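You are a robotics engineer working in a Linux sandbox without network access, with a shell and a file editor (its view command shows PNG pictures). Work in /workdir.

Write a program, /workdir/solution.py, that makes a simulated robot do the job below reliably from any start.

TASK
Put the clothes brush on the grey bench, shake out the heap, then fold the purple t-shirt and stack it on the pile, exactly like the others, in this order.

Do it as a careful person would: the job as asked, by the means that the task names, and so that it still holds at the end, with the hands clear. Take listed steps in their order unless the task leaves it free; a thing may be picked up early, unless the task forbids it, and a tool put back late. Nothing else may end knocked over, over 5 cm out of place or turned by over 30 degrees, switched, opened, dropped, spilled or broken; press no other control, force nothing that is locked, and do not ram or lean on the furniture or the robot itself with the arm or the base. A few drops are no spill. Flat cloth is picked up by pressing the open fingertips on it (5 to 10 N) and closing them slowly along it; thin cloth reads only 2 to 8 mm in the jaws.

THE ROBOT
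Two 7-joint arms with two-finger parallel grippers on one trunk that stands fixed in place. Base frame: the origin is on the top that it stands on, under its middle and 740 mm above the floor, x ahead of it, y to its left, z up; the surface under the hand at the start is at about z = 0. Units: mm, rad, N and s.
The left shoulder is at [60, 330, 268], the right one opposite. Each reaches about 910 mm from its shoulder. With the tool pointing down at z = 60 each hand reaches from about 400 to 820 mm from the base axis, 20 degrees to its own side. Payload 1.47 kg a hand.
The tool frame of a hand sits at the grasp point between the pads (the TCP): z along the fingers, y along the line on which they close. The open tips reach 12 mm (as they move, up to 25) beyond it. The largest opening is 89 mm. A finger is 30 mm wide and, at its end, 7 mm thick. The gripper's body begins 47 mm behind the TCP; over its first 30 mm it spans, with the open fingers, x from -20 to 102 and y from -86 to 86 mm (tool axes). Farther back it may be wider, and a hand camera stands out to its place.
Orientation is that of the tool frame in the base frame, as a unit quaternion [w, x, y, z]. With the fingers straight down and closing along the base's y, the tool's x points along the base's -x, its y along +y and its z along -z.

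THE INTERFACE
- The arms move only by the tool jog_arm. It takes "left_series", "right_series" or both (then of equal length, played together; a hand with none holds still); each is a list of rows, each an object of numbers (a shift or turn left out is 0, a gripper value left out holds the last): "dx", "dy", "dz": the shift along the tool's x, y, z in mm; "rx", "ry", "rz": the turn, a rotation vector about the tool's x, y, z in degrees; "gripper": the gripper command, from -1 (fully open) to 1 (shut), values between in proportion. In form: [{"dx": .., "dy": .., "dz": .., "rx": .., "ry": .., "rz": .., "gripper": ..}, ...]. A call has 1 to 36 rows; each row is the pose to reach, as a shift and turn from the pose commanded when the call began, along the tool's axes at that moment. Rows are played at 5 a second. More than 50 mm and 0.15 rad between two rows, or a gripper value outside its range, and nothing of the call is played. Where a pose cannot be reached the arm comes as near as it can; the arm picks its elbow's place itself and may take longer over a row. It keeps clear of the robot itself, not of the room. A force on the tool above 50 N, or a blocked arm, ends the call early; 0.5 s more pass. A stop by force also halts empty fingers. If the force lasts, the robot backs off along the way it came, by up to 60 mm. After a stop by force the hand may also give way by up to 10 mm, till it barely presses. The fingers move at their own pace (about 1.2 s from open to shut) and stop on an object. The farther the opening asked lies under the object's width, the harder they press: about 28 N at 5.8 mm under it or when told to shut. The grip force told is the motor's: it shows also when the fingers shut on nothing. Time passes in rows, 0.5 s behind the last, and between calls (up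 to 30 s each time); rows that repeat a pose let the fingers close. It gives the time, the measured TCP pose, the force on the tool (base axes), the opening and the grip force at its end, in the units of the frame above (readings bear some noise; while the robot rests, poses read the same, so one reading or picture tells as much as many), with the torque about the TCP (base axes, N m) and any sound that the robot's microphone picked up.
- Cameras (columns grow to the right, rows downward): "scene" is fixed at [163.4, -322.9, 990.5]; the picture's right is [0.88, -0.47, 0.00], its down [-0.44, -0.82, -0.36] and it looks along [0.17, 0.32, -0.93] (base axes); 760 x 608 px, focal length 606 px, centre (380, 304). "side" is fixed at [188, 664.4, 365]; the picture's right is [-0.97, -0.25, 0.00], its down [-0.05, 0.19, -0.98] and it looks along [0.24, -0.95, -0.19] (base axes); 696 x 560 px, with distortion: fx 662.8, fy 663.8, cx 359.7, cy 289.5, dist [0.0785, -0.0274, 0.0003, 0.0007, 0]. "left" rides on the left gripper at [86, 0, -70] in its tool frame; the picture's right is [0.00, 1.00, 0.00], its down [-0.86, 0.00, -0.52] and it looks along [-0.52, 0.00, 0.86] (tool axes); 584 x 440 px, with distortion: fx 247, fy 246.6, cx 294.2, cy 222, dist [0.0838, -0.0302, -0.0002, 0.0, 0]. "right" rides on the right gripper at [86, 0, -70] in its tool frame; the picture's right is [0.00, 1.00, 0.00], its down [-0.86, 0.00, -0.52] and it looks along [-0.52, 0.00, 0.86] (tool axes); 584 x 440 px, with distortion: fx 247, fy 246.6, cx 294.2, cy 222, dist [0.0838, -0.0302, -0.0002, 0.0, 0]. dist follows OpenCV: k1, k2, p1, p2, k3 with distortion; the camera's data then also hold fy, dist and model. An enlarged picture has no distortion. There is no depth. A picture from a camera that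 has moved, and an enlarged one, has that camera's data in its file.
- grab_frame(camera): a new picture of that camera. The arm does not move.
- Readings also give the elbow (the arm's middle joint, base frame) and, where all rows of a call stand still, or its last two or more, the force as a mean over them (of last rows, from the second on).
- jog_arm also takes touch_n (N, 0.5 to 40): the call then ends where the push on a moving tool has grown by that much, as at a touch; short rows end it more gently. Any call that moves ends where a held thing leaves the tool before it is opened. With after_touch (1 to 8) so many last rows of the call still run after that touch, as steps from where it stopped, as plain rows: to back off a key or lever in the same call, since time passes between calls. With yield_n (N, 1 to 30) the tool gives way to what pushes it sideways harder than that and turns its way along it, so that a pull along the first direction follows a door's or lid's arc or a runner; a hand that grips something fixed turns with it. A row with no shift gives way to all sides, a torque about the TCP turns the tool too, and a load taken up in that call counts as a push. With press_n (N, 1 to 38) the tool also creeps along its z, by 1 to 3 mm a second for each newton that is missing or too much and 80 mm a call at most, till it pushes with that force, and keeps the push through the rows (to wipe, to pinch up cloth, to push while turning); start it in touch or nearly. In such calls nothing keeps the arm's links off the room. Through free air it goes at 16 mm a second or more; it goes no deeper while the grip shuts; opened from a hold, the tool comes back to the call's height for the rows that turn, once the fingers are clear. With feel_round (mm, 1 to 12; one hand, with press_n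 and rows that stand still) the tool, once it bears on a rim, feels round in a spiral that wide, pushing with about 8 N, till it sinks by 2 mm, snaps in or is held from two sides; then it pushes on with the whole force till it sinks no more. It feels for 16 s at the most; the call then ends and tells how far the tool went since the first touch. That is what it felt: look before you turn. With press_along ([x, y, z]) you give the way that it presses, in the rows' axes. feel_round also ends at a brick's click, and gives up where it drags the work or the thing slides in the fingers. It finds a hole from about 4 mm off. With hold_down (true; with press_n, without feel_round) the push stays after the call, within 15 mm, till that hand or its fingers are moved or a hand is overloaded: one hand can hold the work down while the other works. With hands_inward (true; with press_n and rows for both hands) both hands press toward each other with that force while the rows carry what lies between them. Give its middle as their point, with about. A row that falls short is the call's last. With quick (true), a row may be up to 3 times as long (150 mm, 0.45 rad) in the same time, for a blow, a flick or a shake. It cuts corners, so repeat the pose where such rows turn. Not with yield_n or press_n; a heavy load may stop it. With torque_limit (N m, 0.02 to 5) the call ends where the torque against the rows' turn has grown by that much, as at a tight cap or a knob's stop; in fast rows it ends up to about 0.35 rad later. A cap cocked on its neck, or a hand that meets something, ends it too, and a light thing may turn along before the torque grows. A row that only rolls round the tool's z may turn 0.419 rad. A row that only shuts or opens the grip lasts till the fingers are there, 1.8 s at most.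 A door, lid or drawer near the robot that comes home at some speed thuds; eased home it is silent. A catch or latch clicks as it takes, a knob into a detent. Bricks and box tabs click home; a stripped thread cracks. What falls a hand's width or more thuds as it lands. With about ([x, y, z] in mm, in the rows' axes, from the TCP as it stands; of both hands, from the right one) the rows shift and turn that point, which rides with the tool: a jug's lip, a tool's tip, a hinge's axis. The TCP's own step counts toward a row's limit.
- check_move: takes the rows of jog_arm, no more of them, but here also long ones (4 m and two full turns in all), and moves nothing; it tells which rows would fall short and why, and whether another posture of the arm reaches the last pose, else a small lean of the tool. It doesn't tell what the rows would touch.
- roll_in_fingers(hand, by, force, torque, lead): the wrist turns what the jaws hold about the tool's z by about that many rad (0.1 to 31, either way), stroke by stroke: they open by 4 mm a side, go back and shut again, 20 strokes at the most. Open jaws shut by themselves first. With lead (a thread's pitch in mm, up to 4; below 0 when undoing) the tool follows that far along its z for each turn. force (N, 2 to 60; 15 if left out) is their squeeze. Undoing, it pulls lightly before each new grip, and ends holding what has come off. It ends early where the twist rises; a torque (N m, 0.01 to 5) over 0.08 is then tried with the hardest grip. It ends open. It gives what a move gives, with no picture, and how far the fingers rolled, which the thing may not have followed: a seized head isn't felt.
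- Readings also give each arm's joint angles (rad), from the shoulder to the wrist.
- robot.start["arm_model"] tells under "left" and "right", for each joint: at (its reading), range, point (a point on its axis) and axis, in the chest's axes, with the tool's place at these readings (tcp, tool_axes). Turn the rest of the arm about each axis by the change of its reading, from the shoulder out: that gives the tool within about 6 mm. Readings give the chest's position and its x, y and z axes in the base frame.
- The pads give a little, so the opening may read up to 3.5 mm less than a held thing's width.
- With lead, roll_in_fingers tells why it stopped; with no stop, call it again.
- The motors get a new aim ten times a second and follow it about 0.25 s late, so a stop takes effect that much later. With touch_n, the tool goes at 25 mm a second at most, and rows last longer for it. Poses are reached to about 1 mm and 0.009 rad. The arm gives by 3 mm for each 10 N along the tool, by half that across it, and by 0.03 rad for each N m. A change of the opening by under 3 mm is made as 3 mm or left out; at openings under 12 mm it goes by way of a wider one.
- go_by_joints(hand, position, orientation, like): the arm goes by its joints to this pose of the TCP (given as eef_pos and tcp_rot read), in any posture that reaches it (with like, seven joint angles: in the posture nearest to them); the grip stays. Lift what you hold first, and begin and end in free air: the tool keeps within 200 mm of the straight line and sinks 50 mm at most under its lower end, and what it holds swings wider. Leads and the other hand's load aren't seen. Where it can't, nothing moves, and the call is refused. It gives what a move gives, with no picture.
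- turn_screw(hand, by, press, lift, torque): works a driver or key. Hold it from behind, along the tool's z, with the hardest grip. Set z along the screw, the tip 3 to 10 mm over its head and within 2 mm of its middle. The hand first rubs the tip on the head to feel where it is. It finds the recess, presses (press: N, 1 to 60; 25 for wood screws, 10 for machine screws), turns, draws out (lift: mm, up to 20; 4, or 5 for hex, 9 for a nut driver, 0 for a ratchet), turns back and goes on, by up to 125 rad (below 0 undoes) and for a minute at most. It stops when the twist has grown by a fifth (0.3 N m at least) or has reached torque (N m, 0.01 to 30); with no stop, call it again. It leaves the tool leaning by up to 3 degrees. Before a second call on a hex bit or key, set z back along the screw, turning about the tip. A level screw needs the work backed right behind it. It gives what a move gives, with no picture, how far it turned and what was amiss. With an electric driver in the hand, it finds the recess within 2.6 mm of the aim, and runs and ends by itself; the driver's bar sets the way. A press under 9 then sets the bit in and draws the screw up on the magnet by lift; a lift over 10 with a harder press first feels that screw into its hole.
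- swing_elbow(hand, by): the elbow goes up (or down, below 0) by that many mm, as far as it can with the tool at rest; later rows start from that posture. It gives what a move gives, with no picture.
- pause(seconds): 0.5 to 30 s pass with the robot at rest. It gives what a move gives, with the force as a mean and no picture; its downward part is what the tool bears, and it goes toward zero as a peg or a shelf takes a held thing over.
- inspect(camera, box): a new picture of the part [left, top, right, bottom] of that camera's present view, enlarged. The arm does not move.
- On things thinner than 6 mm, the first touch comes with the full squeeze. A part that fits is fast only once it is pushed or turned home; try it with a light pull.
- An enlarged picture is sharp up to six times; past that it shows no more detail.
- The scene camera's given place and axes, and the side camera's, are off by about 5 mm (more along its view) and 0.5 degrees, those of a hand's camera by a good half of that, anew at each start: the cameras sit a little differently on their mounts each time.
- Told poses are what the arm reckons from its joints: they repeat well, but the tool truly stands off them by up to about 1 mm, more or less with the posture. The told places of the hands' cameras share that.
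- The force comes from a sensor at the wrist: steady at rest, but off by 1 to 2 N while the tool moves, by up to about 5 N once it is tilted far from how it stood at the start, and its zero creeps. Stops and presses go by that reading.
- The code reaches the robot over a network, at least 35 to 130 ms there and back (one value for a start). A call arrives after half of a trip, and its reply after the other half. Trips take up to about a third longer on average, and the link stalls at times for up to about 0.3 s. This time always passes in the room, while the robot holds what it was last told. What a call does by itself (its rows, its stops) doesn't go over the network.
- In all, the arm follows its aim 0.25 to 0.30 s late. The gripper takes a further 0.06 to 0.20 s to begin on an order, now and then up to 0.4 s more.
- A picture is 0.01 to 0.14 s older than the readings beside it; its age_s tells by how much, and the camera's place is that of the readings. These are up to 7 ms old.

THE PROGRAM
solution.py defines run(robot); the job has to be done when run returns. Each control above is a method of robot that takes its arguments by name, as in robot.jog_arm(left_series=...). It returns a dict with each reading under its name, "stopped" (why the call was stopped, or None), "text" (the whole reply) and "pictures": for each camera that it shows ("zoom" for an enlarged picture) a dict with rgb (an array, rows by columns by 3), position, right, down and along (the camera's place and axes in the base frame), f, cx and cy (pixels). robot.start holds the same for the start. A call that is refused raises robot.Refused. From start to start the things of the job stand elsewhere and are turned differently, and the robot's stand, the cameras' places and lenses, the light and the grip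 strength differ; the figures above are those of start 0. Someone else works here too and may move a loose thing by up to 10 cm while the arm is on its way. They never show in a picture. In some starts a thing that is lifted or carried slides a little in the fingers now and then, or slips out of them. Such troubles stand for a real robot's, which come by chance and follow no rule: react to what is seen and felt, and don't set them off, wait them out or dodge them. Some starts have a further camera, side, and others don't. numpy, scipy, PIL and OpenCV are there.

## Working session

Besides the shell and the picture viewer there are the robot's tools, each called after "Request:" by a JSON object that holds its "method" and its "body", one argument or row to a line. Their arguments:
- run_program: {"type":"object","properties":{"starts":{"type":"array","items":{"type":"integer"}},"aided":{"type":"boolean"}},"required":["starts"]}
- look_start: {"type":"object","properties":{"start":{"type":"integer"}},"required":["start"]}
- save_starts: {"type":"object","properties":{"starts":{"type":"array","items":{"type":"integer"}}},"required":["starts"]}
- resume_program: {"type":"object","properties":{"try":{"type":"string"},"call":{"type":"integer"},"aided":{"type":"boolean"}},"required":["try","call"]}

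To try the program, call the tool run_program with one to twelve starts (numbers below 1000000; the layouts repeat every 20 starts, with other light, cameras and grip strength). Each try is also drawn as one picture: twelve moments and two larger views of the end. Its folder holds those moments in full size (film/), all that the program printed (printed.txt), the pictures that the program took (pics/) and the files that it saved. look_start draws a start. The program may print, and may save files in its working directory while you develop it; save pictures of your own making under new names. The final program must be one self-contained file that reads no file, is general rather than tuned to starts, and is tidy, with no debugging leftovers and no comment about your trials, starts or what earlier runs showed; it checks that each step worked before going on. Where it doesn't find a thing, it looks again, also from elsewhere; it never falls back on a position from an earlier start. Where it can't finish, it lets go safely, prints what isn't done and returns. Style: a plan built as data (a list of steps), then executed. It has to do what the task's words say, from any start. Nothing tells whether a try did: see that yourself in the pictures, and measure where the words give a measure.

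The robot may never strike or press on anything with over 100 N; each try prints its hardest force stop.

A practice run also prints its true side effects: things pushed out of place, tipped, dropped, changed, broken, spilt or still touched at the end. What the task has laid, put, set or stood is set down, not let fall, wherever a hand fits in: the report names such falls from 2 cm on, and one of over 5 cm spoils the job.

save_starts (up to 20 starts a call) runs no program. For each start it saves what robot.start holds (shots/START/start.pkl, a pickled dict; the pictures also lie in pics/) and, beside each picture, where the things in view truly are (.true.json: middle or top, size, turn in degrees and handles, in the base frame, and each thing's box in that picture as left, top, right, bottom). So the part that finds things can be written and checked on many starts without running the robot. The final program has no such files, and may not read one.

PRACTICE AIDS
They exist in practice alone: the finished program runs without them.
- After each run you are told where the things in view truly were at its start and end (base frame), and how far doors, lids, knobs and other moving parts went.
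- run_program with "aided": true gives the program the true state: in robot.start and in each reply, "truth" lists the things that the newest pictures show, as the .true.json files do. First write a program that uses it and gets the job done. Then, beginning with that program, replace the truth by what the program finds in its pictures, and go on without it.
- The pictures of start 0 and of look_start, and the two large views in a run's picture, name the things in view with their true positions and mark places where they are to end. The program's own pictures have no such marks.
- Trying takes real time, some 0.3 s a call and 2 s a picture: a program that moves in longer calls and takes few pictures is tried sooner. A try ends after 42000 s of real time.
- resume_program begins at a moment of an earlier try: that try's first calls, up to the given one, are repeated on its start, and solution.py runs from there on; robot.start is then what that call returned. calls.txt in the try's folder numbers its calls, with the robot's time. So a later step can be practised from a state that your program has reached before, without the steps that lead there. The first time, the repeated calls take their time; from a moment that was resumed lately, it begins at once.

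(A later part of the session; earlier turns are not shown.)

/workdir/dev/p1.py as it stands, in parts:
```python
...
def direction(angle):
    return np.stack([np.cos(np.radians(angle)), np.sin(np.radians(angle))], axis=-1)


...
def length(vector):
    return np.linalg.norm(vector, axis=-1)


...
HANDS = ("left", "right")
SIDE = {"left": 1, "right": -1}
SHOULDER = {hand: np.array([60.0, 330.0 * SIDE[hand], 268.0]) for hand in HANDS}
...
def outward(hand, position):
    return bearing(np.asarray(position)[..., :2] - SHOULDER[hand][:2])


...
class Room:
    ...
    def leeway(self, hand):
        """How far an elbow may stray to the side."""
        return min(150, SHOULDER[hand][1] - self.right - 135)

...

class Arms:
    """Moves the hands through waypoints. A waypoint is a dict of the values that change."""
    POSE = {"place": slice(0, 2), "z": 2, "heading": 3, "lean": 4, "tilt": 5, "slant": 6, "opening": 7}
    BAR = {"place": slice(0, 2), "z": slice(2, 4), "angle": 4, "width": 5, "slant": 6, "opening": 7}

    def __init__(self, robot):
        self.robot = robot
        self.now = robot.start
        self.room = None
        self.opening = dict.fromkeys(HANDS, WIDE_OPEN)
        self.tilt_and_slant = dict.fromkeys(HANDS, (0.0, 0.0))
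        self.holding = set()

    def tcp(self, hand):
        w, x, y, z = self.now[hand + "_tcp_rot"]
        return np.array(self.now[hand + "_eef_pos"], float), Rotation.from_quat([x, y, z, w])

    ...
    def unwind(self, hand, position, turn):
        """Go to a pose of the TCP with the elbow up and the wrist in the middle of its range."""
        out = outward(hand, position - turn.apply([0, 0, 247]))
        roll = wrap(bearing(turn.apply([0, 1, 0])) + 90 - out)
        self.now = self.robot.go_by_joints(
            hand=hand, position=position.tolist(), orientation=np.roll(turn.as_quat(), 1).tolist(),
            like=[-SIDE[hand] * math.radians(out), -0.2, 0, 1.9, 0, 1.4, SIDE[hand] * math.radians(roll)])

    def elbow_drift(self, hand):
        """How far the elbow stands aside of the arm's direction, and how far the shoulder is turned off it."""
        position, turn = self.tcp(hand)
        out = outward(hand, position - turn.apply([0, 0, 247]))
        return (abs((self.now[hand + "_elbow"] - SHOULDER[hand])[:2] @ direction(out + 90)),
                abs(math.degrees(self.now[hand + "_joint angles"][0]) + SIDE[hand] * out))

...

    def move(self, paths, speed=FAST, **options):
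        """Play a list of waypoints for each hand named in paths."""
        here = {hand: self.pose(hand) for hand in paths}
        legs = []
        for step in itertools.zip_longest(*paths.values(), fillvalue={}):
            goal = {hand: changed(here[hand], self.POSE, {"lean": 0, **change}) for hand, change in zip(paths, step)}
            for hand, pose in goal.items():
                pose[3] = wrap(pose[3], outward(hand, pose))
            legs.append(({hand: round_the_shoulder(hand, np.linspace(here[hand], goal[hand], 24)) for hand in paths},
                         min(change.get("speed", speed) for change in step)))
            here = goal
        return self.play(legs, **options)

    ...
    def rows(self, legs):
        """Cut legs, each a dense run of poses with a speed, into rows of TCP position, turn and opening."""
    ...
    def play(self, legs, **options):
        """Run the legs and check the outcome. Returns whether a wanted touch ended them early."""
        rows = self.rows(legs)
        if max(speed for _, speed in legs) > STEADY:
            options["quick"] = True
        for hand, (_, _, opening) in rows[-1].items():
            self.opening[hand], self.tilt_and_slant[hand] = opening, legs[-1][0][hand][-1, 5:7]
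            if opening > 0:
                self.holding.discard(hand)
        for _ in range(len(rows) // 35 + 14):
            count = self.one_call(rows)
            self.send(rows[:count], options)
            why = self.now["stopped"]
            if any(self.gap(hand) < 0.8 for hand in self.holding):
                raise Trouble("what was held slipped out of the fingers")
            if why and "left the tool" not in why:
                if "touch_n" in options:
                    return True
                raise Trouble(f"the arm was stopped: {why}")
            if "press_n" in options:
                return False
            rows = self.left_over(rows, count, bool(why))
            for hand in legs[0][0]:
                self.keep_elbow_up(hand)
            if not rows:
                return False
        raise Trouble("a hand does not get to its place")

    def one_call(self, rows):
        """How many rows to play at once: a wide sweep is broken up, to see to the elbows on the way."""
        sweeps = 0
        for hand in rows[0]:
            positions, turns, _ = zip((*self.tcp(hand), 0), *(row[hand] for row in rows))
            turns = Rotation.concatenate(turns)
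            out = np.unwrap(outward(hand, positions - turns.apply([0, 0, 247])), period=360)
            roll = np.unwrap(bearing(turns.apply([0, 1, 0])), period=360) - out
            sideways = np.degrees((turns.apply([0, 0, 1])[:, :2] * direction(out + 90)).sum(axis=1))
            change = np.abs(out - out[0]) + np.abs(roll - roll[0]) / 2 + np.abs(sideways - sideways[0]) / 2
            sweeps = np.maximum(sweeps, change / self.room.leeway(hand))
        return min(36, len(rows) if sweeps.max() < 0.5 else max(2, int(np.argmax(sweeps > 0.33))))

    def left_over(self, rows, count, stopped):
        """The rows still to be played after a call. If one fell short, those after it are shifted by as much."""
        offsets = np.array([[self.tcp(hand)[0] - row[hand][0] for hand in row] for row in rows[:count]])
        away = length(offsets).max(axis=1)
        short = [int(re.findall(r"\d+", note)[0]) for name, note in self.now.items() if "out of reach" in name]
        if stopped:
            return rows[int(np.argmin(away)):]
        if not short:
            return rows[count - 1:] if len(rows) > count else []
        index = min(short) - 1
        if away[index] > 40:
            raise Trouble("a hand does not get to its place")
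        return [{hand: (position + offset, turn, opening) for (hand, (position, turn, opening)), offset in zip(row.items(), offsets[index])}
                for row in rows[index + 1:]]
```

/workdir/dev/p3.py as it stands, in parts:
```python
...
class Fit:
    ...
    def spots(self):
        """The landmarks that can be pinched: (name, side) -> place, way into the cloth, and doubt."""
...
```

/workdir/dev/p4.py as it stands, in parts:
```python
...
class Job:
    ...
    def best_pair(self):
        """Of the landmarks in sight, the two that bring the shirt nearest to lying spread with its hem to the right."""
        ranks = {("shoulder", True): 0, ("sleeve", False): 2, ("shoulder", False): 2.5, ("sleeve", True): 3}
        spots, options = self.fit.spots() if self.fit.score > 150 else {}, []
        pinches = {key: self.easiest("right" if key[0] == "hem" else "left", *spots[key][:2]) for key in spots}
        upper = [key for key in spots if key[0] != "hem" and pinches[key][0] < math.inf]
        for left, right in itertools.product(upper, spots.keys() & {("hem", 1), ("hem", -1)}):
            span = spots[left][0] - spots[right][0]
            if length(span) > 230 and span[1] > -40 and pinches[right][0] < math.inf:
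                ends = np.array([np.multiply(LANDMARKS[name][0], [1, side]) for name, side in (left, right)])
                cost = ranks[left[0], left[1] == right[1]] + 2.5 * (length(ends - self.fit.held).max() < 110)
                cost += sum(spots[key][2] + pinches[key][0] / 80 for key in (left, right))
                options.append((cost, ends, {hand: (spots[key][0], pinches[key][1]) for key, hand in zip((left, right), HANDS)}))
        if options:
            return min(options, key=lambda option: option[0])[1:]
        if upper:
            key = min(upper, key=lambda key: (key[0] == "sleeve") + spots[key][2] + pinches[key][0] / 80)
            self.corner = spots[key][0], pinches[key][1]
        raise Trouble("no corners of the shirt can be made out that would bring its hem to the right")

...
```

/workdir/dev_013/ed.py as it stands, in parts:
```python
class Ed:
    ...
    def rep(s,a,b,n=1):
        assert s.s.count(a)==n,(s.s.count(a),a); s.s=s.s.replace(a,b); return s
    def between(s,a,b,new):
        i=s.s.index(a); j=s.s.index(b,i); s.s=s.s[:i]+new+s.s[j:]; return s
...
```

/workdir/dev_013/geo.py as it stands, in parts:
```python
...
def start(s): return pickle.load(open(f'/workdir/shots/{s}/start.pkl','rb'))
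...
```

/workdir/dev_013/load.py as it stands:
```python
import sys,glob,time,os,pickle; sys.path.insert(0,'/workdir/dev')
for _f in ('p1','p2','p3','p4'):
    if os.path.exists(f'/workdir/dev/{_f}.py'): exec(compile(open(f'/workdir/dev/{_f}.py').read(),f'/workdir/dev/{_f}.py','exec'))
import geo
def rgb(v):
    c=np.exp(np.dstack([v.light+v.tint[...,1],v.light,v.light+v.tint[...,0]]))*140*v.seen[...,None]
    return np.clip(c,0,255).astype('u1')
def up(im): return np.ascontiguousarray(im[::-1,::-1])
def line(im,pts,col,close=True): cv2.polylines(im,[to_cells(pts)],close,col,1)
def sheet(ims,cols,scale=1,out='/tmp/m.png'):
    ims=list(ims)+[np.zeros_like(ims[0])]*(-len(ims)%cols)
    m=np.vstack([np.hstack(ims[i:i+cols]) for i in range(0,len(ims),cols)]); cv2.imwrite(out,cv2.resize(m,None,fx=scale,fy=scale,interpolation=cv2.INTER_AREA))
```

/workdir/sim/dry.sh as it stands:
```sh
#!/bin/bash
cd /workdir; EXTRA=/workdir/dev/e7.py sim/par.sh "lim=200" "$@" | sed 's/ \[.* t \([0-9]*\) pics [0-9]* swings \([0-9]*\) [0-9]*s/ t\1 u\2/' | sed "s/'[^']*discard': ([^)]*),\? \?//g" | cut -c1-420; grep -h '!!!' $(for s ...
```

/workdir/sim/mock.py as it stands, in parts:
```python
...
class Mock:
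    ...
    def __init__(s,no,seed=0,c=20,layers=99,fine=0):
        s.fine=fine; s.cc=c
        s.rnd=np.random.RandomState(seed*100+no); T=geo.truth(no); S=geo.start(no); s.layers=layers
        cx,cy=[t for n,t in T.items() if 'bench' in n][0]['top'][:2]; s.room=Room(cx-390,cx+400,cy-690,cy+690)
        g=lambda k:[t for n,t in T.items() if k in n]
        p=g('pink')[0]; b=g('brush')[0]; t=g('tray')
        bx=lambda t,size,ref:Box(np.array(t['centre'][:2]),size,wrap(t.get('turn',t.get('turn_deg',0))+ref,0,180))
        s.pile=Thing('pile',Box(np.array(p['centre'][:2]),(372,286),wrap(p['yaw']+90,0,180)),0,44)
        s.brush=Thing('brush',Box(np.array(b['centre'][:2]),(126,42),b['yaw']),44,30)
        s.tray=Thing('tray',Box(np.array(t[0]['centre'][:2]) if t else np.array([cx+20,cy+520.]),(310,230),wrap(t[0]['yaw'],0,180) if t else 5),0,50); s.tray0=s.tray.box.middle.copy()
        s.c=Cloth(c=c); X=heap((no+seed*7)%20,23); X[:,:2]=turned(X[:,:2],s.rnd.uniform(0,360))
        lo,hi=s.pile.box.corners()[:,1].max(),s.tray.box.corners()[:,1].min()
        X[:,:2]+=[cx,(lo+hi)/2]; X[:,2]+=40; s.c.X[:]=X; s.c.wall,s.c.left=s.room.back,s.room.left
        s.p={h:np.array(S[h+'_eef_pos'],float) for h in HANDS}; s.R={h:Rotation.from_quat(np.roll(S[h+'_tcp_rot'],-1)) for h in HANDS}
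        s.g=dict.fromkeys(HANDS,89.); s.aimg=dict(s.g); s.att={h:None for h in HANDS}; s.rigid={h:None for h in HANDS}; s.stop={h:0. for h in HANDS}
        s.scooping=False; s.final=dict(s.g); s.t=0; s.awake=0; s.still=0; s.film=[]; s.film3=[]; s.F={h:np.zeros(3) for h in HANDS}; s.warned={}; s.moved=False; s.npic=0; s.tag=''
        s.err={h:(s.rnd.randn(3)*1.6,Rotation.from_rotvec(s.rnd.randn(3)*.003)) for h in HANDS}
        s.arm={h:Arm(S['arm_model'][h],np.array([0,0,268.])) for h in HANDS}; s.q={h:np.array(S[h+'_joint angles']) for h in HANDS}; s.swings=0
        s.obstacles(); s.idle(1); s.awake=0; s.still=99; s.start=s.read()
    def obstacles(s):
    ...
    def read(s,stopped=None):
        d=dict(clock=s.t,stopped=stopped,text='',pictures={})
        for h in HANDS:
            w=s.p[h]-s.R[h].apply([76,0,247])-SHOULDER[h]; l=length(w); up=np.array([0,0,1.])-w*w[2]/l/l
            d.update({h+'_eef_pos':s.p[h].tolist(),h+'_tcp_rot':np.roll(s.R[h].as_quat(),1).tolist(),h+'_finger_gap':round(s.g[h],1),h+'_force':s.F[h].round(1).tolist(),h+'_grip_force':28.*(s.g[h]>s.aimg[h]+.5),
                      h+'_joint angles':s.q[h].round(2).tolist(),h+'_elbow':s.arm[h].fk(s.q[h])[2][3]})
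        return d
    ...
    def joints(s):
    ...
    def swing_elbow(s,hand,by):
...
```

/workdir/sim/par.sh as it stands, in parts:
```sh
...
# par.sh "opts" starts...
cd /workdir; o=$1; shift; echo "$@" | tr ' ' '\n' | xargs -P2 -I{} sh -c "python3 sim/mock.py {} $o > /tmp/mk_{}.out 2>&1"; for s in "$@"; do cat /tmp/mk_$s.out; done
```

```bash
cd /workdir && python3 - <<'E'
import sys; sys.path.insert(0,'dev')
from ed import Ed
with Ed('dev/p1.py') as e:
    e.rep('''class Arms:
''','''class Linkage:
    """An arm's joints. The robot follows the tool with the least change of them, so the elbow creeps sideways."""

    def __init__(self, hand, start):
        model = start["arm_model"][hand]
        self.hand, self.zero, self.axes = hand, np.array(model["at"]), np.array(model["axis"])
        self.points = np.array([*model["point"], model["tcp"]]) + [0, 0, SHOULDER[hand][2]]
        self.tool = Rotation.from_matrix(np.transpose(model["tool_axes"])).as_matrix()

    def forward(self, angles):
        """A point of each joint and the TCP, the joints' axes, and the tool's axes."""
        turns = list(itertools.accumulate(Rotation.from_rotvec(self.axes * (angles - self.zero)[:, None]).as_matrix(), np.matmul))
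        links = np.einsum("nij,nj->ni", turns, np.diff(self.points, axis=0))
        return np.cumsum([self.points[0], *links], axis=0), np.einsum("nij,nj->ni", turns, self.axes), turns[-1] @ self.tool

    def follow(self, angles, position, turn):
        for _ in range(4):
            points, axes, tool = self.forward(angles)
            error = [*(position - points[-1]) / 300, *Rotation.from_matrix(turn.as_matrix() @ tool.T).as_rotvec()]
            rates = np.vstack([np.cross(axes, points[-1] - points[:-1]).T / 300, axes.T])
            step = rates.T @ np.linalg.solve(rates @ rates.T + 1e-3 * np.eye(6), error)
            angles = angles + step / max(1, np.abs(step).max() / 0.2)
        return angles

    def drift(self, angles):
        """How far the elbow stands aside of the arm's direction, and how far the shoulder is turned off it."""
        points, _, tool = self.forward(np.asarray(angles))
        out = outward(self.hand, points[-1] - 247 * tool[:, 2])
        return (abs((points[3] - SHOULDER[self.hand])[:2] @ direction(out + 90)),
                abs(math.degrees(angles[0]) + SIDE[self.hand] * out))


class Arms:
''')
    e.rep('''        self.room = None
        self.opening =''','''        self.linkages = {hand: Linkage(hand, robot.start) for hand in HANDS}
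        self.room = None
        self.opening =''')
    e.between('    def elbow_drift(self, hand):','    def move(self, paths','''    def wound(self, hand, angles, position, turn):
        """Above 1 where the elbow has crept too far, and the hand is in free air to set that right."""
        aside, off = self.linkages[hand].drift(angles)
        return max(aside / self.room.leeway(hand) / 0.5, off / 55) * (position[2] > 120 and turn.apply([0, 0, 1])[2] < -0.72)

    def keep_elbow_up(self, hand):
        """Else the elbow would meet the wall or the other arm in the end."""
        position, turn = self.tcp(hand)
        with contextlib.suppress(self.robot.Refused):
            if self.linkages[hand].drift(self.now[hand + "_joint angles"])[0] > 95 and hand in self.holding:
                self.now = self.robot.swing_elbow(hand=hand, by=200)
            if self.wound(hand, self.now[hand + "_joint angles"], position, turn) > 0.85:
                self.unwind(hand, position, turn)

''')
    e.rep("for _ in range(len(rows) // 35 + 14):","for _ in range(len(rows) // 3 + 8):")
    e.between('    def one_call(self, rows):','    def left_over','''    def one_call(self, rows):
        """How many rows can be played before an elbow has to be seen to."""
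        angles = {hand: np.array(self.now[hand + "_joint angles"]) for hand in rows[0]}
        for count, row in enumerate(rows[:36], 1):
            for hand, (position, turn, _) in row.items():
                angles[hand] = self.linkages[hand].follow(angles[hand], position, turn)
                if count > 1 and self.wound(hand, angles[hand], position, turn) > 1:
                    return count
        return count

''')
with Ed('dev/p4.py') as e:
    e.rep('''            if length(span) > 230 and span[1] > -40 and pinches[right][0] < math.inf:''','''            crossed = span[1] < -40 or (span[0] > 0 and span @ direction(outward("left", spots[left][0]) + 90) < 50)
            if length(span) > 230 and not crossed and pinches[right][0] < math.inf:''')
with Ed('sim/mock.py') as e:
    e.rep("s.start=s.read()","s.start=dict(s.read(),arm_model=S['arm_model'])")
E
python3 - <<'E'
import sys,time; sys.path.insert(0,'/workdir/dev'); exec(open('/workdir/dev/load.py').read())
for n in (0,5,13):
  S=geo.start(n)
  for h in HANDS:
    L=Linkage(h,S); q=np.array(S[h+'_joint angles']); P,A,T=L.forward(q); print(np.linalg.norm(L.axes,axis=1).round(3).min(),(P[-1]-S[h+'_eef_pos']).round(1),(P[3]-S[h+'_elbow']).round(1),L.drift(q))
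t=time.time(); R=Rotation.from_matrix(T)
for i in range(36): L.follow(q,P[-1]+50,R); L.drift(q)
print(time.time()-t, S['chest position'] if 'chest position' in S else [k for k in S])
E
sim/dry.sh $(seq 0 19)
```

```text
1.0 [-0.2  0.1 -0.1] [ 0.4 -0.1  0.2] (np.float64(25.50190519976798), np.float64(16.20293519139411))
1.0 [ 0.  -0.8 -0.1] [-0.  -0.3 -0. ] (np.float64(182.37200363953147), np.float64(62.28663825109879))
1.0 [-0.1  0.   0.3] [ 0.3  0.2 -0.3] (np.float64(29.850132320601443), np.float64(20.05211526039155))
1.0 [-0.   0.2 -0.1] [ 0.1  0.4 -0.4] (np.float64(0.7945220980402686), np.float64(4.300688153818427))
1.0 [ 0.3 -0.3 -0.1] [0.1 0.5 0.4] (np.float64(48.98890473178749), np.float64(21.36966057582904))
1.0 [-0.1 -0.5  0.1] [-0.6 -0.6 -0.4] (np.float64(90.07499975235005), np.float64(58.70556634048674))
0.01916360855102539 [0.1, 0.0, 268.0]
0 t385 u34 {}
1 t389 u37 {}
2 t382 u33 {}
3 t382 u36 {}
4 t359 u33 {}
5 t365 u35 {}
6 t383 u31 {}
7 t370 u30 {}
8 t341 u23 {'stray L@hem': (-5, 171)}
9 t365 u36 {}
10 t374 u32 {}
11 t348 u29 {}
12 t405 u40 {'stray L@hem': (-15, 200), 'ARM-low L@stack': (-13, 266)}
13 t387 u34 {}
14 t387 u35 {}
15 t407 u31 {}
16 t372 u37 {}
17 t380 u30 {}
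18 t379 u31 {}
19 t383 u32 {'stray L@hem': (-3, 195)}
 317.7 !!!!! draw (-120, 0) Trouble('the place to pinch is out of reach')
 305.4 !!!!! draw (-120, 0) Trouble('the place to pinch is out of reach')
 309.8 !!!!! draw (-120, 0) Trouble('the place to pinch is out of reach')
 315.3 !!!!! draw (-120, 0) Trouble('the place to pinch is out of reach')
```

```bash
cd /workdir && EXTRA=/workdir/dev/e9.py sim/par.sh "lim=100 pair=1" 0 13 2>&1 | cut -c1-500; grep -h "dbg error\|Traceback" /tmp/mk/0/*.txt /tmp/mk/13/*.txt | head; bash dev/mk.sh p1.py p2.py p3.py p4.py dbg.py e9.py; rm -rf dev_015; cp -r dev dev_015; (nohup nice sim/par.sh "lim=170 out='f'" $(seq 0 19) > /tmp/front.out 2>&1 &)
```

```text
0 [] FAIL edges [35, 457, 107, 809] neck [-4.0, 925.0] z 1..26 tray 988 awake 105s t 253 pics 20 swings 14 39s {}
    could not fold the first side: the first side does not fold
    limit
13 [] FAIL edges [131, 293, 350, 717] neck [264.0, 811.0] z 1..30 tray 1042 awake 104s t 278 pics 32 swings 18 39s {}
    could not fold the first side: the shirt does not lie spread
    limit
```

Request:
{"method": "run_program", "body": {
  "starts": [40,42,43,44,47,49,52,53,55,56,57,59],
  "aided": true
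}}

```text
start 40: the program ran to its end; ended at 456 s after 251 calls; force stops 0; side effects: none; picture: runs/015_start40/film.png
truly, at the start (base frame, mm): clothes brush middle [345.0, -422.0, 59.0], turned -9.0 degrees; grey bench top [345.0, -253.0, 0.0], turned -90.0 degrees; purple t-shirt middle [337.0, -20.0, 44.0], its own corners (two of the hem, then the upper outer ends) [[243.0, -28.0, 3.0], [347.0, -2.0, 2.0], [256.0, -145.0, 12.0], [268.0, 39.0, 1.0]], the middle of its top edge [446.0, -52.0, 4.0], 12% lying open; folded pink t-shirt middle [363.0, -523.0, 34.0], turned -92.0 degrees; folded grey t-shirt middle [379.0, -522.0, 14.0], turned -95.0 degrees; shirt board middle [369.0, -519.0, 3.0], turned -93.0 degrees
truly, at the end (base frame, mm): clothes brush middle [550.0, -763.0, 15.0], turned 0.0 degrees; grey bench top [345.0, -253.0, 0.0], turned -90.0 degrees; purple t-shirt middle [400.0, 95.0, 13.0], its own corners (two of the hem, then the upper outer ends) [[448.0, 277.0, 15.0], [334.0, 289.0, 10.0], [468.0, 113.0, 10.0], [481.0, 113.0, 13.0]], the middle of its top edge [384.0, 244.0, 2.0], 27% lying open; folded pink t-shirt middle [363.0, -523.0, 34.0], turned -92.0 degrees; folded grey t-shirt middle [379.0, -522.0, 14.0], turned -95.0 degrees; shirt board middle [369.0, -519.0, 3.0], turned -93.0 degrees; orange cloth middle [357.0, -827.0, 20.0], its own corners [[300.0, -777.0, 1.0], [266.0, -842.0, 8.0], [453.0, -858.0, 1.0], [405.0, -735.0, 1.0]], 23% lying open; laundry tray middle [13.0, -589.0, 25.0], turned 90.0 degrees
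done: look over the bench
done: put the brush on the bench
done: make room
done: shake out the heap
done: spread the shirt
done: fold the first side
done: fold the second side
done: fold the hem over
could not stack the shirt on the pile: the place to scoop is out of reach
not done: stack the shirt on the pile, square the shirt up, put the tray back, clear the hands

start 42: the program ran to its end; ended at 775 s after 439 calls; force stops 1, the hardest at 61 N; side effects: none; picture: runs/015_start42/film.png
truly, at the start (base frame, mm): clothes brush middle [362.0, -379.0, 59.0], turned 10.0 degrees; grey bench top [345.0, -203.0, 0.0], turned -90.0 degrees; purple t-shirt middle [353.0, -15.0, 44.0], its own corners (two of the hem, then the upper outer ends) [[447.0, -8.0, 3.0], [343.0, -34.0, 2.0], [434.0, 109.0, 12.0], [422.0, -75.0, 1.0]], the middle of its top edge [244.0, 16.0, 4.0], 12% lying open; folded pink t-shirt middle [412.0, -468.0, 34.0], turned -73.0 degrees; folded grey t-shirt middle [423.0, -459.0, 14.0], turned -76.0 degrees; shirt board middle [417.0, -462.0, 3.0], turned -74.0 degrees; laundry tray middle [402.0, 306.0, 25.0], turned -153.0 degrees
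truly, at the end (base frame, mm): grey bench top [345.0, -203.0, 0.0], turned -90.0 degrees; purple t-shirt middle [421.0, 197.0, 5.0], its own corners (two of the hem, then the upper outer ends) [[600.0, -165.0, 2.0], [305.0, -155.0, 6.0], [464.0, 381.0, 13.0], [653.0, 375.0, 1.0]], the middle of its top edge [376.0, 506.0, 1.0], 74% lying open; folded pink t-shirt middle [412.0, -468.0, 34.0], turned -73.0 degrees; folded grey t-shirt middle [423.0, -459.0, 14.0], turned -76.0 degrees; shirt board middle [417.0, -462.0, 3.0], turned -74.0 degrees
done: look over the bench
done: put the brush on the bench
done: make room
done: shake out the heap
could not spread the shirt: no corners of the shirt can be made out that would bring its hem to the right
done: shake out the heap
could not spread the shirt: no corners of the shirt can be made out that would bring its hem to the right
done: shake out the heap
done: spread the shirt
done: fold the first side
done: fold the second side
could not fold the hem over: the arm was stopped: stopped in row 7 (right hand): the force on the tool passed its limit at 61 N (the readings are from after the stop); the commanded pose is now the measured one
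done: shake out the heap
could not spread the shirt: no corners of the shirt can be made out that would bring its hem to the right
done: shake out the heap
done: spread the shirt
limit

start 43: the program ran to its end; ended at 780 s after 429 calls; force stops 0; side effects: tee is still touched; picture: runs/015_start43/film.png
truly, at the start (base frame, mm): clothes brush middle [324.0, -326.0, 59.0], turned -3.0 degrees; grey bench top [295.0, -153.0, 0.0], turned -90.0 degrees; purple t-shirt middle [302.0, 59.0, 54.0], its own corners (two of the hem, then the upper outer ends) [[384.0, 20.0, 2.0], [360.0, 38.0, 2.0], [390.0, 107.0, 26.0], [379.0, 100.0, 1.0]], the middle of its top edge [273.0, 68.0, 87.0], 10% lying open; laundry tray middle [343.0, 330.0, 25.0], turned 168.0 degrees; folded pink t-shirt middle [353.0, -423.0, 34.0], turned -85.0 degrees; folded grey t-shirt middle [368.0, -413.0, 14.0], turned -88.0 degrees
truly, at the end (base frame, mm): clothes brush middle [498.0, -658.0, 15.0], turned 0.0 degrees; grey bench top [295.0, -153.0, 0.0], turned -90.0 degrees; purple t-shirt middle [377.0, 211.0, 8.0], its own corners (two of the hem, then the upper outer ends) [[461.0, -123.0, 39.0], [332.0, -119.0, 6.0], [429.0, 405.0, 5.0], [416.0, 357.0, 14.0]], the middle of its top edge [384.0, 509.0, 2.0], 52% lying open; folded grey t-shirt middle [368.0, -413.0, 14.0], turned -88.0 degrees; shirt board middle [360.0, -419.0, 3.0], turned -87.0 degrees; folded pink t-shirt middle [353.0, -423.0, 34.0], turned -85.0 degrees
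done: look over the bench
done: put the brush on the bench
done: make room
done: shake out the heap
could not spread the shirt: no corners of the shirt can be made out that would bring its hem to the right
done: shake out the heap
done: spread the shirt
could not fold the first side: the shirt does not lie spread
done: spread the shirt
could not fold the first side: the shirt does not lie spread
done: spread the shirt
done: fold the first side
done: fold the second side
limit

start 44: the program ran to its end; ended at 674 s after 390 calls; force stops 0; side effects: tee is still touched; picture: runs/015_start44/film.png
truly, at the start (base frame, mm): clothes brush middle [336.0, 6.0, 59.0], turned 4.0 degrees; grey bench top [295.0, 147.0, 0.0], turned -90.0 degrees; purple t-shirt middle [287.0, 356.0, 54.0], its own corners (two of the hem, then the upper outer ends) [[205.0, 394.0, 2.0], [230.0, 377.0, 2.0], [199.0, 307.0, 26.0], [211.0, 314.0, 1.0]], the middle of its top edge [317.0, 346.0, 87.0], 10% lying open; folded pink t-shirt middle [376.0, -88.0, 34.0], turned -79.0 degrees; folded grey t-shirt middle [389.0, -74.0, 14.0], turned -81.0 degrees; shirt board middle [382.0, -83.0, 3.0], turned -80.0 degrees; laundry tray middle [181.0, 650.0, 25.0], turned -156.0 degrees
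truly, at the end (base frame, mm): clothes brush middle [519.0, -310.0, 15.0], turned 0.0 degrees; grey bench top [295.0, 147.0, 0.0], turned -90.0 degrees; purple t-shirt middle [417.0, 521.0, 403.0], its own corners (two of the hem, then the upper outer ends) [[408.0, 624.0, 489.0], [373.0, 184.0, 502.0], [365.0, 572.0, 421.0], [443.0, 664.0, 138.0]], the middle of its top edge [361.0, 694.0, 386.0], 13% lying open; light switch rocker middle [684.0, 730.0, 453.0], turned to -7.0 degrees (shut -7.0, open 7.0)
truly, parts that move: light switch rocker turns from -7 (shut) to 7 (open) degrees: -7 at the start, -7 to -7 on the way, -7 at the end
done: look over the bench
done: put the brush on the bench
done: make room
done: shake out the heap
could not spread the shirt: no corners of the shirt can be made out that would bring its hem to the right
done: shake out the heap
could not spread the shirt: no corners of the shirt can be made out that would bring its hem to the right
done: shake out the heap
could not spread the shirt: no corners of the shirt can be made out that would bring its hem to the right
done: shake out the heap
could not spread the shirt: no corners of the shirt can be made out that would bring its hem to the right
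done: shake out the heap
limit

start 47: the program ran to its end; ended at 803 s after 482 calls; force stops 0; side effects: tee is still touched; picture: runs/015_start47/film.png
truly, at the start (base frame, mm): clothes brush middle [337.0, -364.0, 59.0], turned -15.0 degrees; grey bench top [245.0, -203.0, 0.0], turned -90.0 degrees; purple t-shirt middle [252.0, 9.0, 54.0], its own corners (two of the hem, then the upper outer ends) [[335.0, -30.0, 2.0], [310.0, -12.0, 2.0], [340.0, 57.0, 26.0], [329.0, 50.0, 1.0]], the middle of its top edge [223.0, 18.0, 87.0], 10% lying open; folded pink t-shirt middle [345.0, -465.0, 34.0], turned -98.0 degrees; folded grey t-shirt middle [361.0, -466.0, 14.0], turned -100.0 degrees; shirt board middle [352.0, -462.0, 3.0], turned -99.0 degrees; laundry tray middle [372.0, 302.0, 25.0], turned 164.0 degrees
truly, at the end (base frame, mm): clothes brush middle [489.0, -732.0, 15.0], turned 0.0 degrees; grey bench top [245.0, -203.0, 0.0], turned -90.0 degrees; purple t-shirt middle [353.0, -41.0, 28.0], its own corners (two of the hem, then the upper outer ends) [[424.0, -327.0, 159.0], [291.0, -343.0, 139.0], [388.0, 146.0, 11.0], [390.0, 98.0, 14.0]], the middle of its top edge [351.0, 259.0, 2.0], 49% lying open; folded pink t-shirt middle [345.0, -465.0, 34.0], turned -98.0 degrees; folded grey t-shirt middle [361.0, -466.0, 14.0], turned -100.0 degrees; shirt board middle [352.0, -462.0, 3.0], turned -99.0 degrees; laundry tray middle [-7.0, -592.0, 25.0], turned 90.0 degrees
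done: look over the bench
done: put the brush on the bench
done: make room
done: shake out the heap
could not spread the shirt: no corners of the shirt can be made out that would bring its hem to the right
done: shake out the heap
could not spread the shirt: no corners of the shirt can be made out that would bring its hem to the right
done: shake out the heap
done: spread the shirt
done: fold the first side
done: fold the second side
limit

start 49: the program ran to its end; ended at 723 s after 443 calls; force stops 1, the hardest at 125 N; side effects: none; picture: runs/015_start49/film.png
truly, at the start (base frame, mm): clothes brush middle [310.0, 10.0, 59.0], turned -9.0 degrees; grey bench top [295.0, 147.0, 0.0], turned -90.0 degrees; purple t-shirt middle [303.0, 358.0, 54.0], its own corners (two of the hem, then the upper outer ends) [[384.0, 320.0, 2.0], [360.0, 338.0, 2.0], [391.0, 407.0, 26.0], [379.0, 400.0, 1.0]], the middle of its top edge [273.0, 368.0, 88.0], 10% lying open; folded pink t-shirt middle [328.0, -90.0, 34.0], turned -92.0 degrees; folded grey t-shirt middle [345.0, -89.0, 14.0], turned -94.0 degrees; shirt board middle [335.0, -87.0, 3.0], turned -93.0 degrees; laundry tray middle [194.0, 644.0, 25.0], turned -177.0 degrees
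truly, at the end (base frame, mm): clothes brush middle [566.0, -306.0, 15.0], turned 45.0 degrees; grey bench top [295.0, 147.0, 0.0], turned -90.0 degrees; purple t-shirt middle [324.0, 579.0, 26.0], its own corners (two of the hem, then the upper outer ends) [[318.0, 403.0, 2.0], [239.0, 444.0, 19.0], [436.0, 696.0, 6.0], [235.0, 438.0, 56.0]], the middle of its top edge [491.0, 661.0, 6.0], 21% lying open; folded pink t-shirt middle [344.0, -68.0, 34.0], turned -88.0 degrees; folded grey t-shirt middle [363.0, -53.0, 14.0], turned -88.0 degrees; shirt board middle [354.0, -58.0, 3.0], turned -86.0 degrees
done: look over the bench
done: put the brush on the bench
done: make room
done: shake out the heap
done: spread the shirt
done: fold the first side
done: fold the second side
could not fold the hem over: the arm was stopped: stopped in row 3 (right hand): the force on the tool passed its limit at 125 N (the readings are from after the stop); the commanded pose is now the measured one
could not shake out the heap: a hand does not get to its place
limit

start 52: the program ran to its end; ended at 594 s after 318 calls; force stops 0; side effects: none; picture: runs/015_start52/film.png
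truly, at the start (base frame, mm): clothes brush middle [302.0, -482.0, 59.0], turned -1.0 degrees; grey bench top [295.0, -303.0, 0.0], turned -90.0 degrees; purple t-shirt middle [287.0, -70.0, 44.0], its own corners (two of the hem, then the upper outer ends) [[193.0, -78.0, 3.0], [297.0, -52.0, 2.0], [206.0, -195.0, 12.0], [218.0, -11.0, 1.0]], the middle of its top edge [396.0, -102.0, 4.0], 12% lying open; orange cloth middle [306.0, -877.0, 20.0], its own corners [[250.0, -827.0, 1.0], [215.0, -892.0, 8.0], [403.0, -909.0, 1.0], [354.0, -785.0, 1.0]], 23% lying open; folded pink t-shirt middle [334.0, -578.0, 34.0], turned -84.0 degrees; folded grey t-shirt middle [349.0, -566.0, 14.0], turned -86.0 degrees; shirt board middle [340.0, -574.0, 3.0], turned -85.0 degrees; laundry tray middle [325.0, 215.0, 25.0], turned 166.0 degrees
truly, at the end (base frame, mm): grey bench top [295.0, -303.0, 0.0], turned -90.0 degrees; purple t-shirt middle [336.0, -582.0, 57.0], its own corners (two of the hem, then the upper outer ends) [[489.0, -526.0, 52.0], [495.0, -628.0, 58.0], [329.0, -554.0, 56.0], [313.0, -459.0, 53.0]], the middle of its top edge [497.0, -550.0, 55.0], 26% lying open; folded pink t-shirt middle [334.0, -578.0, 34.0], turned -84.0 degrees; folded grey t-shirt middle [349.0, -566.0, 14.0], turned -86.0 degrees; shirt board middle [341.0, -574.0, 3.0], turned -85.0 degrees; orange cloth middle [306.0, -877.0, 20.0], its own corners [[250.0, -827.0, 1.0], [215.0, -892.0, 8.0], [403.0, -909.0, 1.0], [354.0, -785.0, 1.0]], 23% lying open
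done: look over the bench
done: put the brush on the bench
done: make room
done: shake out the heap
done: spread the shirt
done: fold the first side
done: fold the second side
done: fold the hem over
done: stack the shirt on the pile
done: square the shirt up
done: put the tray back
done: clear the hands

start 53: the program ran to its end; ended at 778 s after 415 calls; force stops 1, the hardest at 66 N; side effects: tee is still touched; picture: runs/015_start53/film.png
truly, at the start (base frame, mm): clothes brush middle [331.0, -261.0, 59.0], turned 12.0 degrees; grey bench top [345.0, -103.0, 0.0], turned -90.0 degrees; purple t-shirt middle [353.0, 85.0, 44.0], its own corners (two of the hem, then the upper outer ends) [[447.0, 92.0, 3.0], [343.0, 66.0, 2.0], [434.0, 209.0, 12.0], [422.0, 25.0, 1.0]], the middle of its top edge [244.0, 116.0, 4.0], 12% lying open; laundry tray middle [367.0, 392.0, 25.0], turned -169.0 degrees; folded pink t-shirt middle [384.0, -348.0, 34.0], turned -71.0 degrees; folded grey t-shirt middle [395.0, -342.0, 14.0], turned -73.0 degrees; shirt board middle [389.0, -342.0, 3.0], turned -72.0 degrees
truly, at the end (base frame, mm): clothes brush middle [525.0, -567.0, 15.0], turned 0.0 degrees; grey bench top [345.0, -103.0, 0.0], turned -90.0 degrees; purple t-shirt middle [407.0, -26.0, 32.0], its own corners (two of the hem, then the upper outer ends) [[463.0, -347.0, 151.0], [341.0, -349.0, 148.0], [463.0, 150.0, 9.0], [477.0, 165.0, 12.0]], the middle of its top edge [394.0, 278.0, 2.0], 50% lying open; folded pink t-shirt middle [394.0, -314.0, 34.0], turned -67.0 degrees; folded grey t-shirt middle [404.0, -311.0, 14.0], turned -70.0 degrees; shirt board middle [399.0, -308.0, 3.0], turned -69.0 degrees; orange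 cloth middle [357.0, -677.0, 20.0], its own corners [[300.0, -627.0, 1.0], [266.0, -692.0, 8.0], [453.0, -708.0, 1.0], [405.0, -585.0, 1.0]], 23% lying open; laundry tray middle [32.0, -592.0, 25.0], turned 90.0 degrees
done: look over the bench
done: put the brush on the bench
done: make room
done: shake out the heap
done: spread the shirt
done: fold the first side
done: fold the second side
could not fold the hem over: the arm was stopped: stopped in row 7 (right hand): the force on the tool passed its limit at 66 N (the readings are from after the stop); the commanded pose is now the measured one
done: shake out the heap
could not spread the shirt: no corners of the shirt can be made out that would bring its hem to the right
done: shake out the heap
done: spread the shirt
done: fold the first side
done: fold the second side
limit

start 55: the program ran to its end; ended at 802 s after 430 calls; force stops 0; side effects: none; picture: runs/015_start55/film.png
truly, at the start (base frame, mm): clothes brush middle [309.0, -259.0, 59.0], turned 1.0 degrees; grey bench top [295.0, -103.0, 0.0], turned -90.0 degrees; purple t-shirt middle [303.0, 84.0, 44.0], its own corners (two of the hem, then the upper outer ends) [[397.0, 92.0, 3.0], [293.0, 66.0, 2.0], [384.0, 209.0, 12.0], [372.0, 25.0, 1.0]], the middle of its top edge [194.0, 116.0, 4.0], 12% lying open; folded pink t-shirt middle [345.0, -354.0, 34.0], turned -81.0 degrees; folded grey t-shirt middle [359.0, -339.0, 14.0], turned -84.0 degrees; shirt board middle [351.0, -349.0, 3.0], turned -83.0 degrees; laundry tray middle [418.0, 451.0, 25.0], turned -168.0 degrees
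truly, at the end (base frame, mm): clothes brush middle [481.0, -580.0, 15.0], turned 0.0 degrees; grey bench top [295.0, -103.0, 0.0], turned -90.0 degrees; purple t-shirt middle [555.0, 144.0, 14.0], its own corners (two of the hem, then the upper outer ends) [[561.0, 491.0, 8.0], [456.0, 411.0, 3.0], [478.0, -52.0, 1.0], [424.0, 38.0, 3.0]], the middle of its top edge [611.0, -104.0, 41.0], 40% lying open; folded grey t-shirt middle [359.0, -339.0, 14.0], turned -84.0 degrees; folded pink t-shirt middle [345.0, -354.0, 34.0], turned -81.0 degrees; shirt board middle [351.0, -349.0, 3.0], turned -83.0 degrees
done: look over the bench
done: put the brush on the bench
done: make room
done: shake out the heap
done: spread the shirt
could not fold the first side: the shirt does not lie spread
done: spread the shirt
could not fold the first side: the shirt does not lie spread
could not spread the shirt: the shirt does not come to lie flat
limit

start 56: the program ran to its end; ended at 756 s after 432 calls; force stops 0; side effects: tee pile is still touched; tee is still touched; picture: runs/015_start56/film.png
truly, at the start (base frame, mm): clothes brush middle [319.0, 25.0, 59.0], turned -18.0 degrees; grey bench top [295.0, 147.0, 0.0], turned -90.0 degrees; purple t-shirt middle [288.0, 356.0, 54.0], its own corners (two of the hem, then the upper outer ends) [[205.0, 394.0, 2.0], [230.0, 376.0, 2.0], [200.0, 307.0, 26.0], [211.0, 314.0, 1.0]], the middle of its top edge [317.0, 346.0, 87.0], 10% lying open; folded pink t-shirt middle [321.0, -76.0, 34.0], turned -101.0 degrees; folded grey t-shirt middle [337.0, -74.0, 14.0], turned -103.0 degrees; shirt board middle [328.0, -74.0, 3.0], turned -102.0 degrees; laundry tray middle [187.0, 622.0, 25.0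], turned -175.0 degrees
truly, at the end (base frame, mm): clothes brush middle [531.0, -335.0, 15.0], turned 45.0 degrees; grey bench top [295.0, 147.0, 0.0], turned -90.0 degrees; purple t-shirt middle [378.0, 465.0, 9.0], its own corners (two of the hem, then the upper outer ends) [[475.0, 139.0, 37.0], [315.0, 131.0, 5.0], [426.0, 650.0, 7.0], [418.0, 611.0, 21.0]], the middle of its top edge [384.0, 772.0, 2.0], 53% lying open; folded grey t-shirt middle [336.0, -74.0, 14.0], turned -103.0 degrees; folded pink t-shirt middle [321.0, -77.0, 34.0], turned -100.0 degrees; shirt board middle [328.0, -74.0, 3.0], turned -102.0 degrees
done: look over the bench
could not put the brush on the bench: the fingers did not close on the thing
done: put the brush on the bench
done: make room
could not shake out the heap: a hand does not get to its place
done: shake out the heap
done: spread the shirt
done: fold the first side
done: fold the second side
limit

start 57: the program ran to its end; ended at 702 s after 420 calls; force stops 0; side effects: none; picture: runs/015_start57/film.png
truly, at the start (base frame, mm): clothes brush middle [401.0, -300.0, 59.0], turned -21.0 degrees; grey bench top [345.0, -153.0, 0.0], turned -90.0 degrees; purple t-shirt middle [353.0, 34.0, 44.0], its own corners (two of the hem, then the upper outer ends) [[447.0, 42.0, 3.0], [343.0, 16.0, 2.0], [434.0, 159.0, 12.0], [422.0, -25.0, 1.0]], the middle of its top edge [244.0, 66.0, 4.0], 12% lying open; folded pink t-shirt middle [397.0, -402.0, 34.0], turned -104.0 degrees; folded grey t-shirt middle [412.0, -396.0, 14.0], turned -107.0 degrees; shirt board middle [404.0, -400.0, 3.0], turned -105.0 degrees; laundry tray middle [409.0, 367.0, 25.0], turned 153.0 degrees
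truly, at the end (base frame, mm): clothes brush middle [557.0, -673.0, 15.0], turned 0.0 degrees; grey bench top [345.0, -153.0, 0.0], turned -90.0 degrees; purple t-shirt middle [411.0, -388.0, 57.0], its own corners (two of the hem, then the upper outer ends) [[600.0, -371.0, 54.0], [543.0, -495.0, 51.0], [407.0, -372.0, 63.0], [428.0, -299.0, 62.0]], the middle of its top edge [573.0, -424.0, 59.0], 27% lying open; folded pink t-shirt middle [397.0, -402.0, 34.0], turned -104.0 degrees; orange cloth middle [356.0, -727.0, 20.0], its own corners [[300.0, -677.0, 1.0], [265.0, -742.0, 8.0], [453.0, -759.0, 1.0], [404.0, -635.0, 1.0]], 23% lying open; folded grey t-shirt middle [412.0, -396.0, 14.0], turned -107.0 degrees; shirt board middle [404.0, -400.0, 3.0], turned -105.0 degrees; laundry tray middle [403.0, 370.0, 25.0], turned 153.0 degrees
done: look over the bench
done: put the brush on the bench
could not make room: what was held slipped out of the fingers
done: make room
done: shake out the heap
could not spread the shirt: no corners of the shirt can be made out that would bring its hem to the right
done: shake out the heap
done: spread the shirt
done: fold the first side
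done: fold the second side
done: fold the hem over
done: stack the shirt on the pile
done: square the shirt up
done: put the tray back
done: clear the hands

start 59: the program ran to its end; ended at 752 s after 399 calls; force stops 0; side effects: tee is still touched; picture: runs/015_start59/film.png
truly, at the start (base frame, mm): clothes brush middle [350.0, -455.0, 59.0], turned -19.0 degrees; grey bench top [345.0, -303.0, 0.0], turned -90.0 degrees; purple t-shirt middle [338.0, -94.0, 54.0], its own corners (two of the hem, then the upper outer ends) [[256.0, -56.0, 2.0], [280.0, -73.0, 2.0], [250.0, -143.0, 26.0], [261.0, -136.0, 1.0]], the middle of its top edge [367.0, -104.0, 87.0], 10% lying open; laundry tray middle [423.0, 168.0, 25.0], turned -171.0 degrees; folded pink t-shirt middle [351.0, -557.0, 34.0], turned -102.0 degrees; folded grey t-shirt middle [366.0, -553.0, 14.0], turned -105.0 degrees; shirt board middle [358.0, -554.0, 3.0], turned -103.0 degrees
truly, at the end (base frame, mm): clothes brush middle [570.0, -797.0, 15.0], turned 45.0 degrees; grey bench top [345.0, -303.0, 0.0], turned -90.0 degrees; purple t-shirt middle [283.0, -227.0, 262.0], its own corners (two of the hem, then the upper outer ends) [[313.0, -136.0, 424.0], [265.0, -321.0, 403.0], [279.0, -192.0, 236.0], [278.0, -175.0, 283.0]], the middle of its top edge [277.0, -237.0, 416.0], 6% lying open; folded pink t-shirt middle [351.0, -557.0, 34.0], turned -102.0 degrees
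done: look over the bench
done: put the brush on the bench
done: make room
done: shake out the heap
done: spread the shirt
done: fold the first side
done: fold the second side
could not fold the hem over: the place to scoop is out of reach
done: shake out the heap
could not spread the shirt: no corners of the shirt can be made out that would bring its hem to the right
done: shake out the heap
done: spread the shirt
done: fold the first side
done: fold the second side
done: fold the hem over
limit
```

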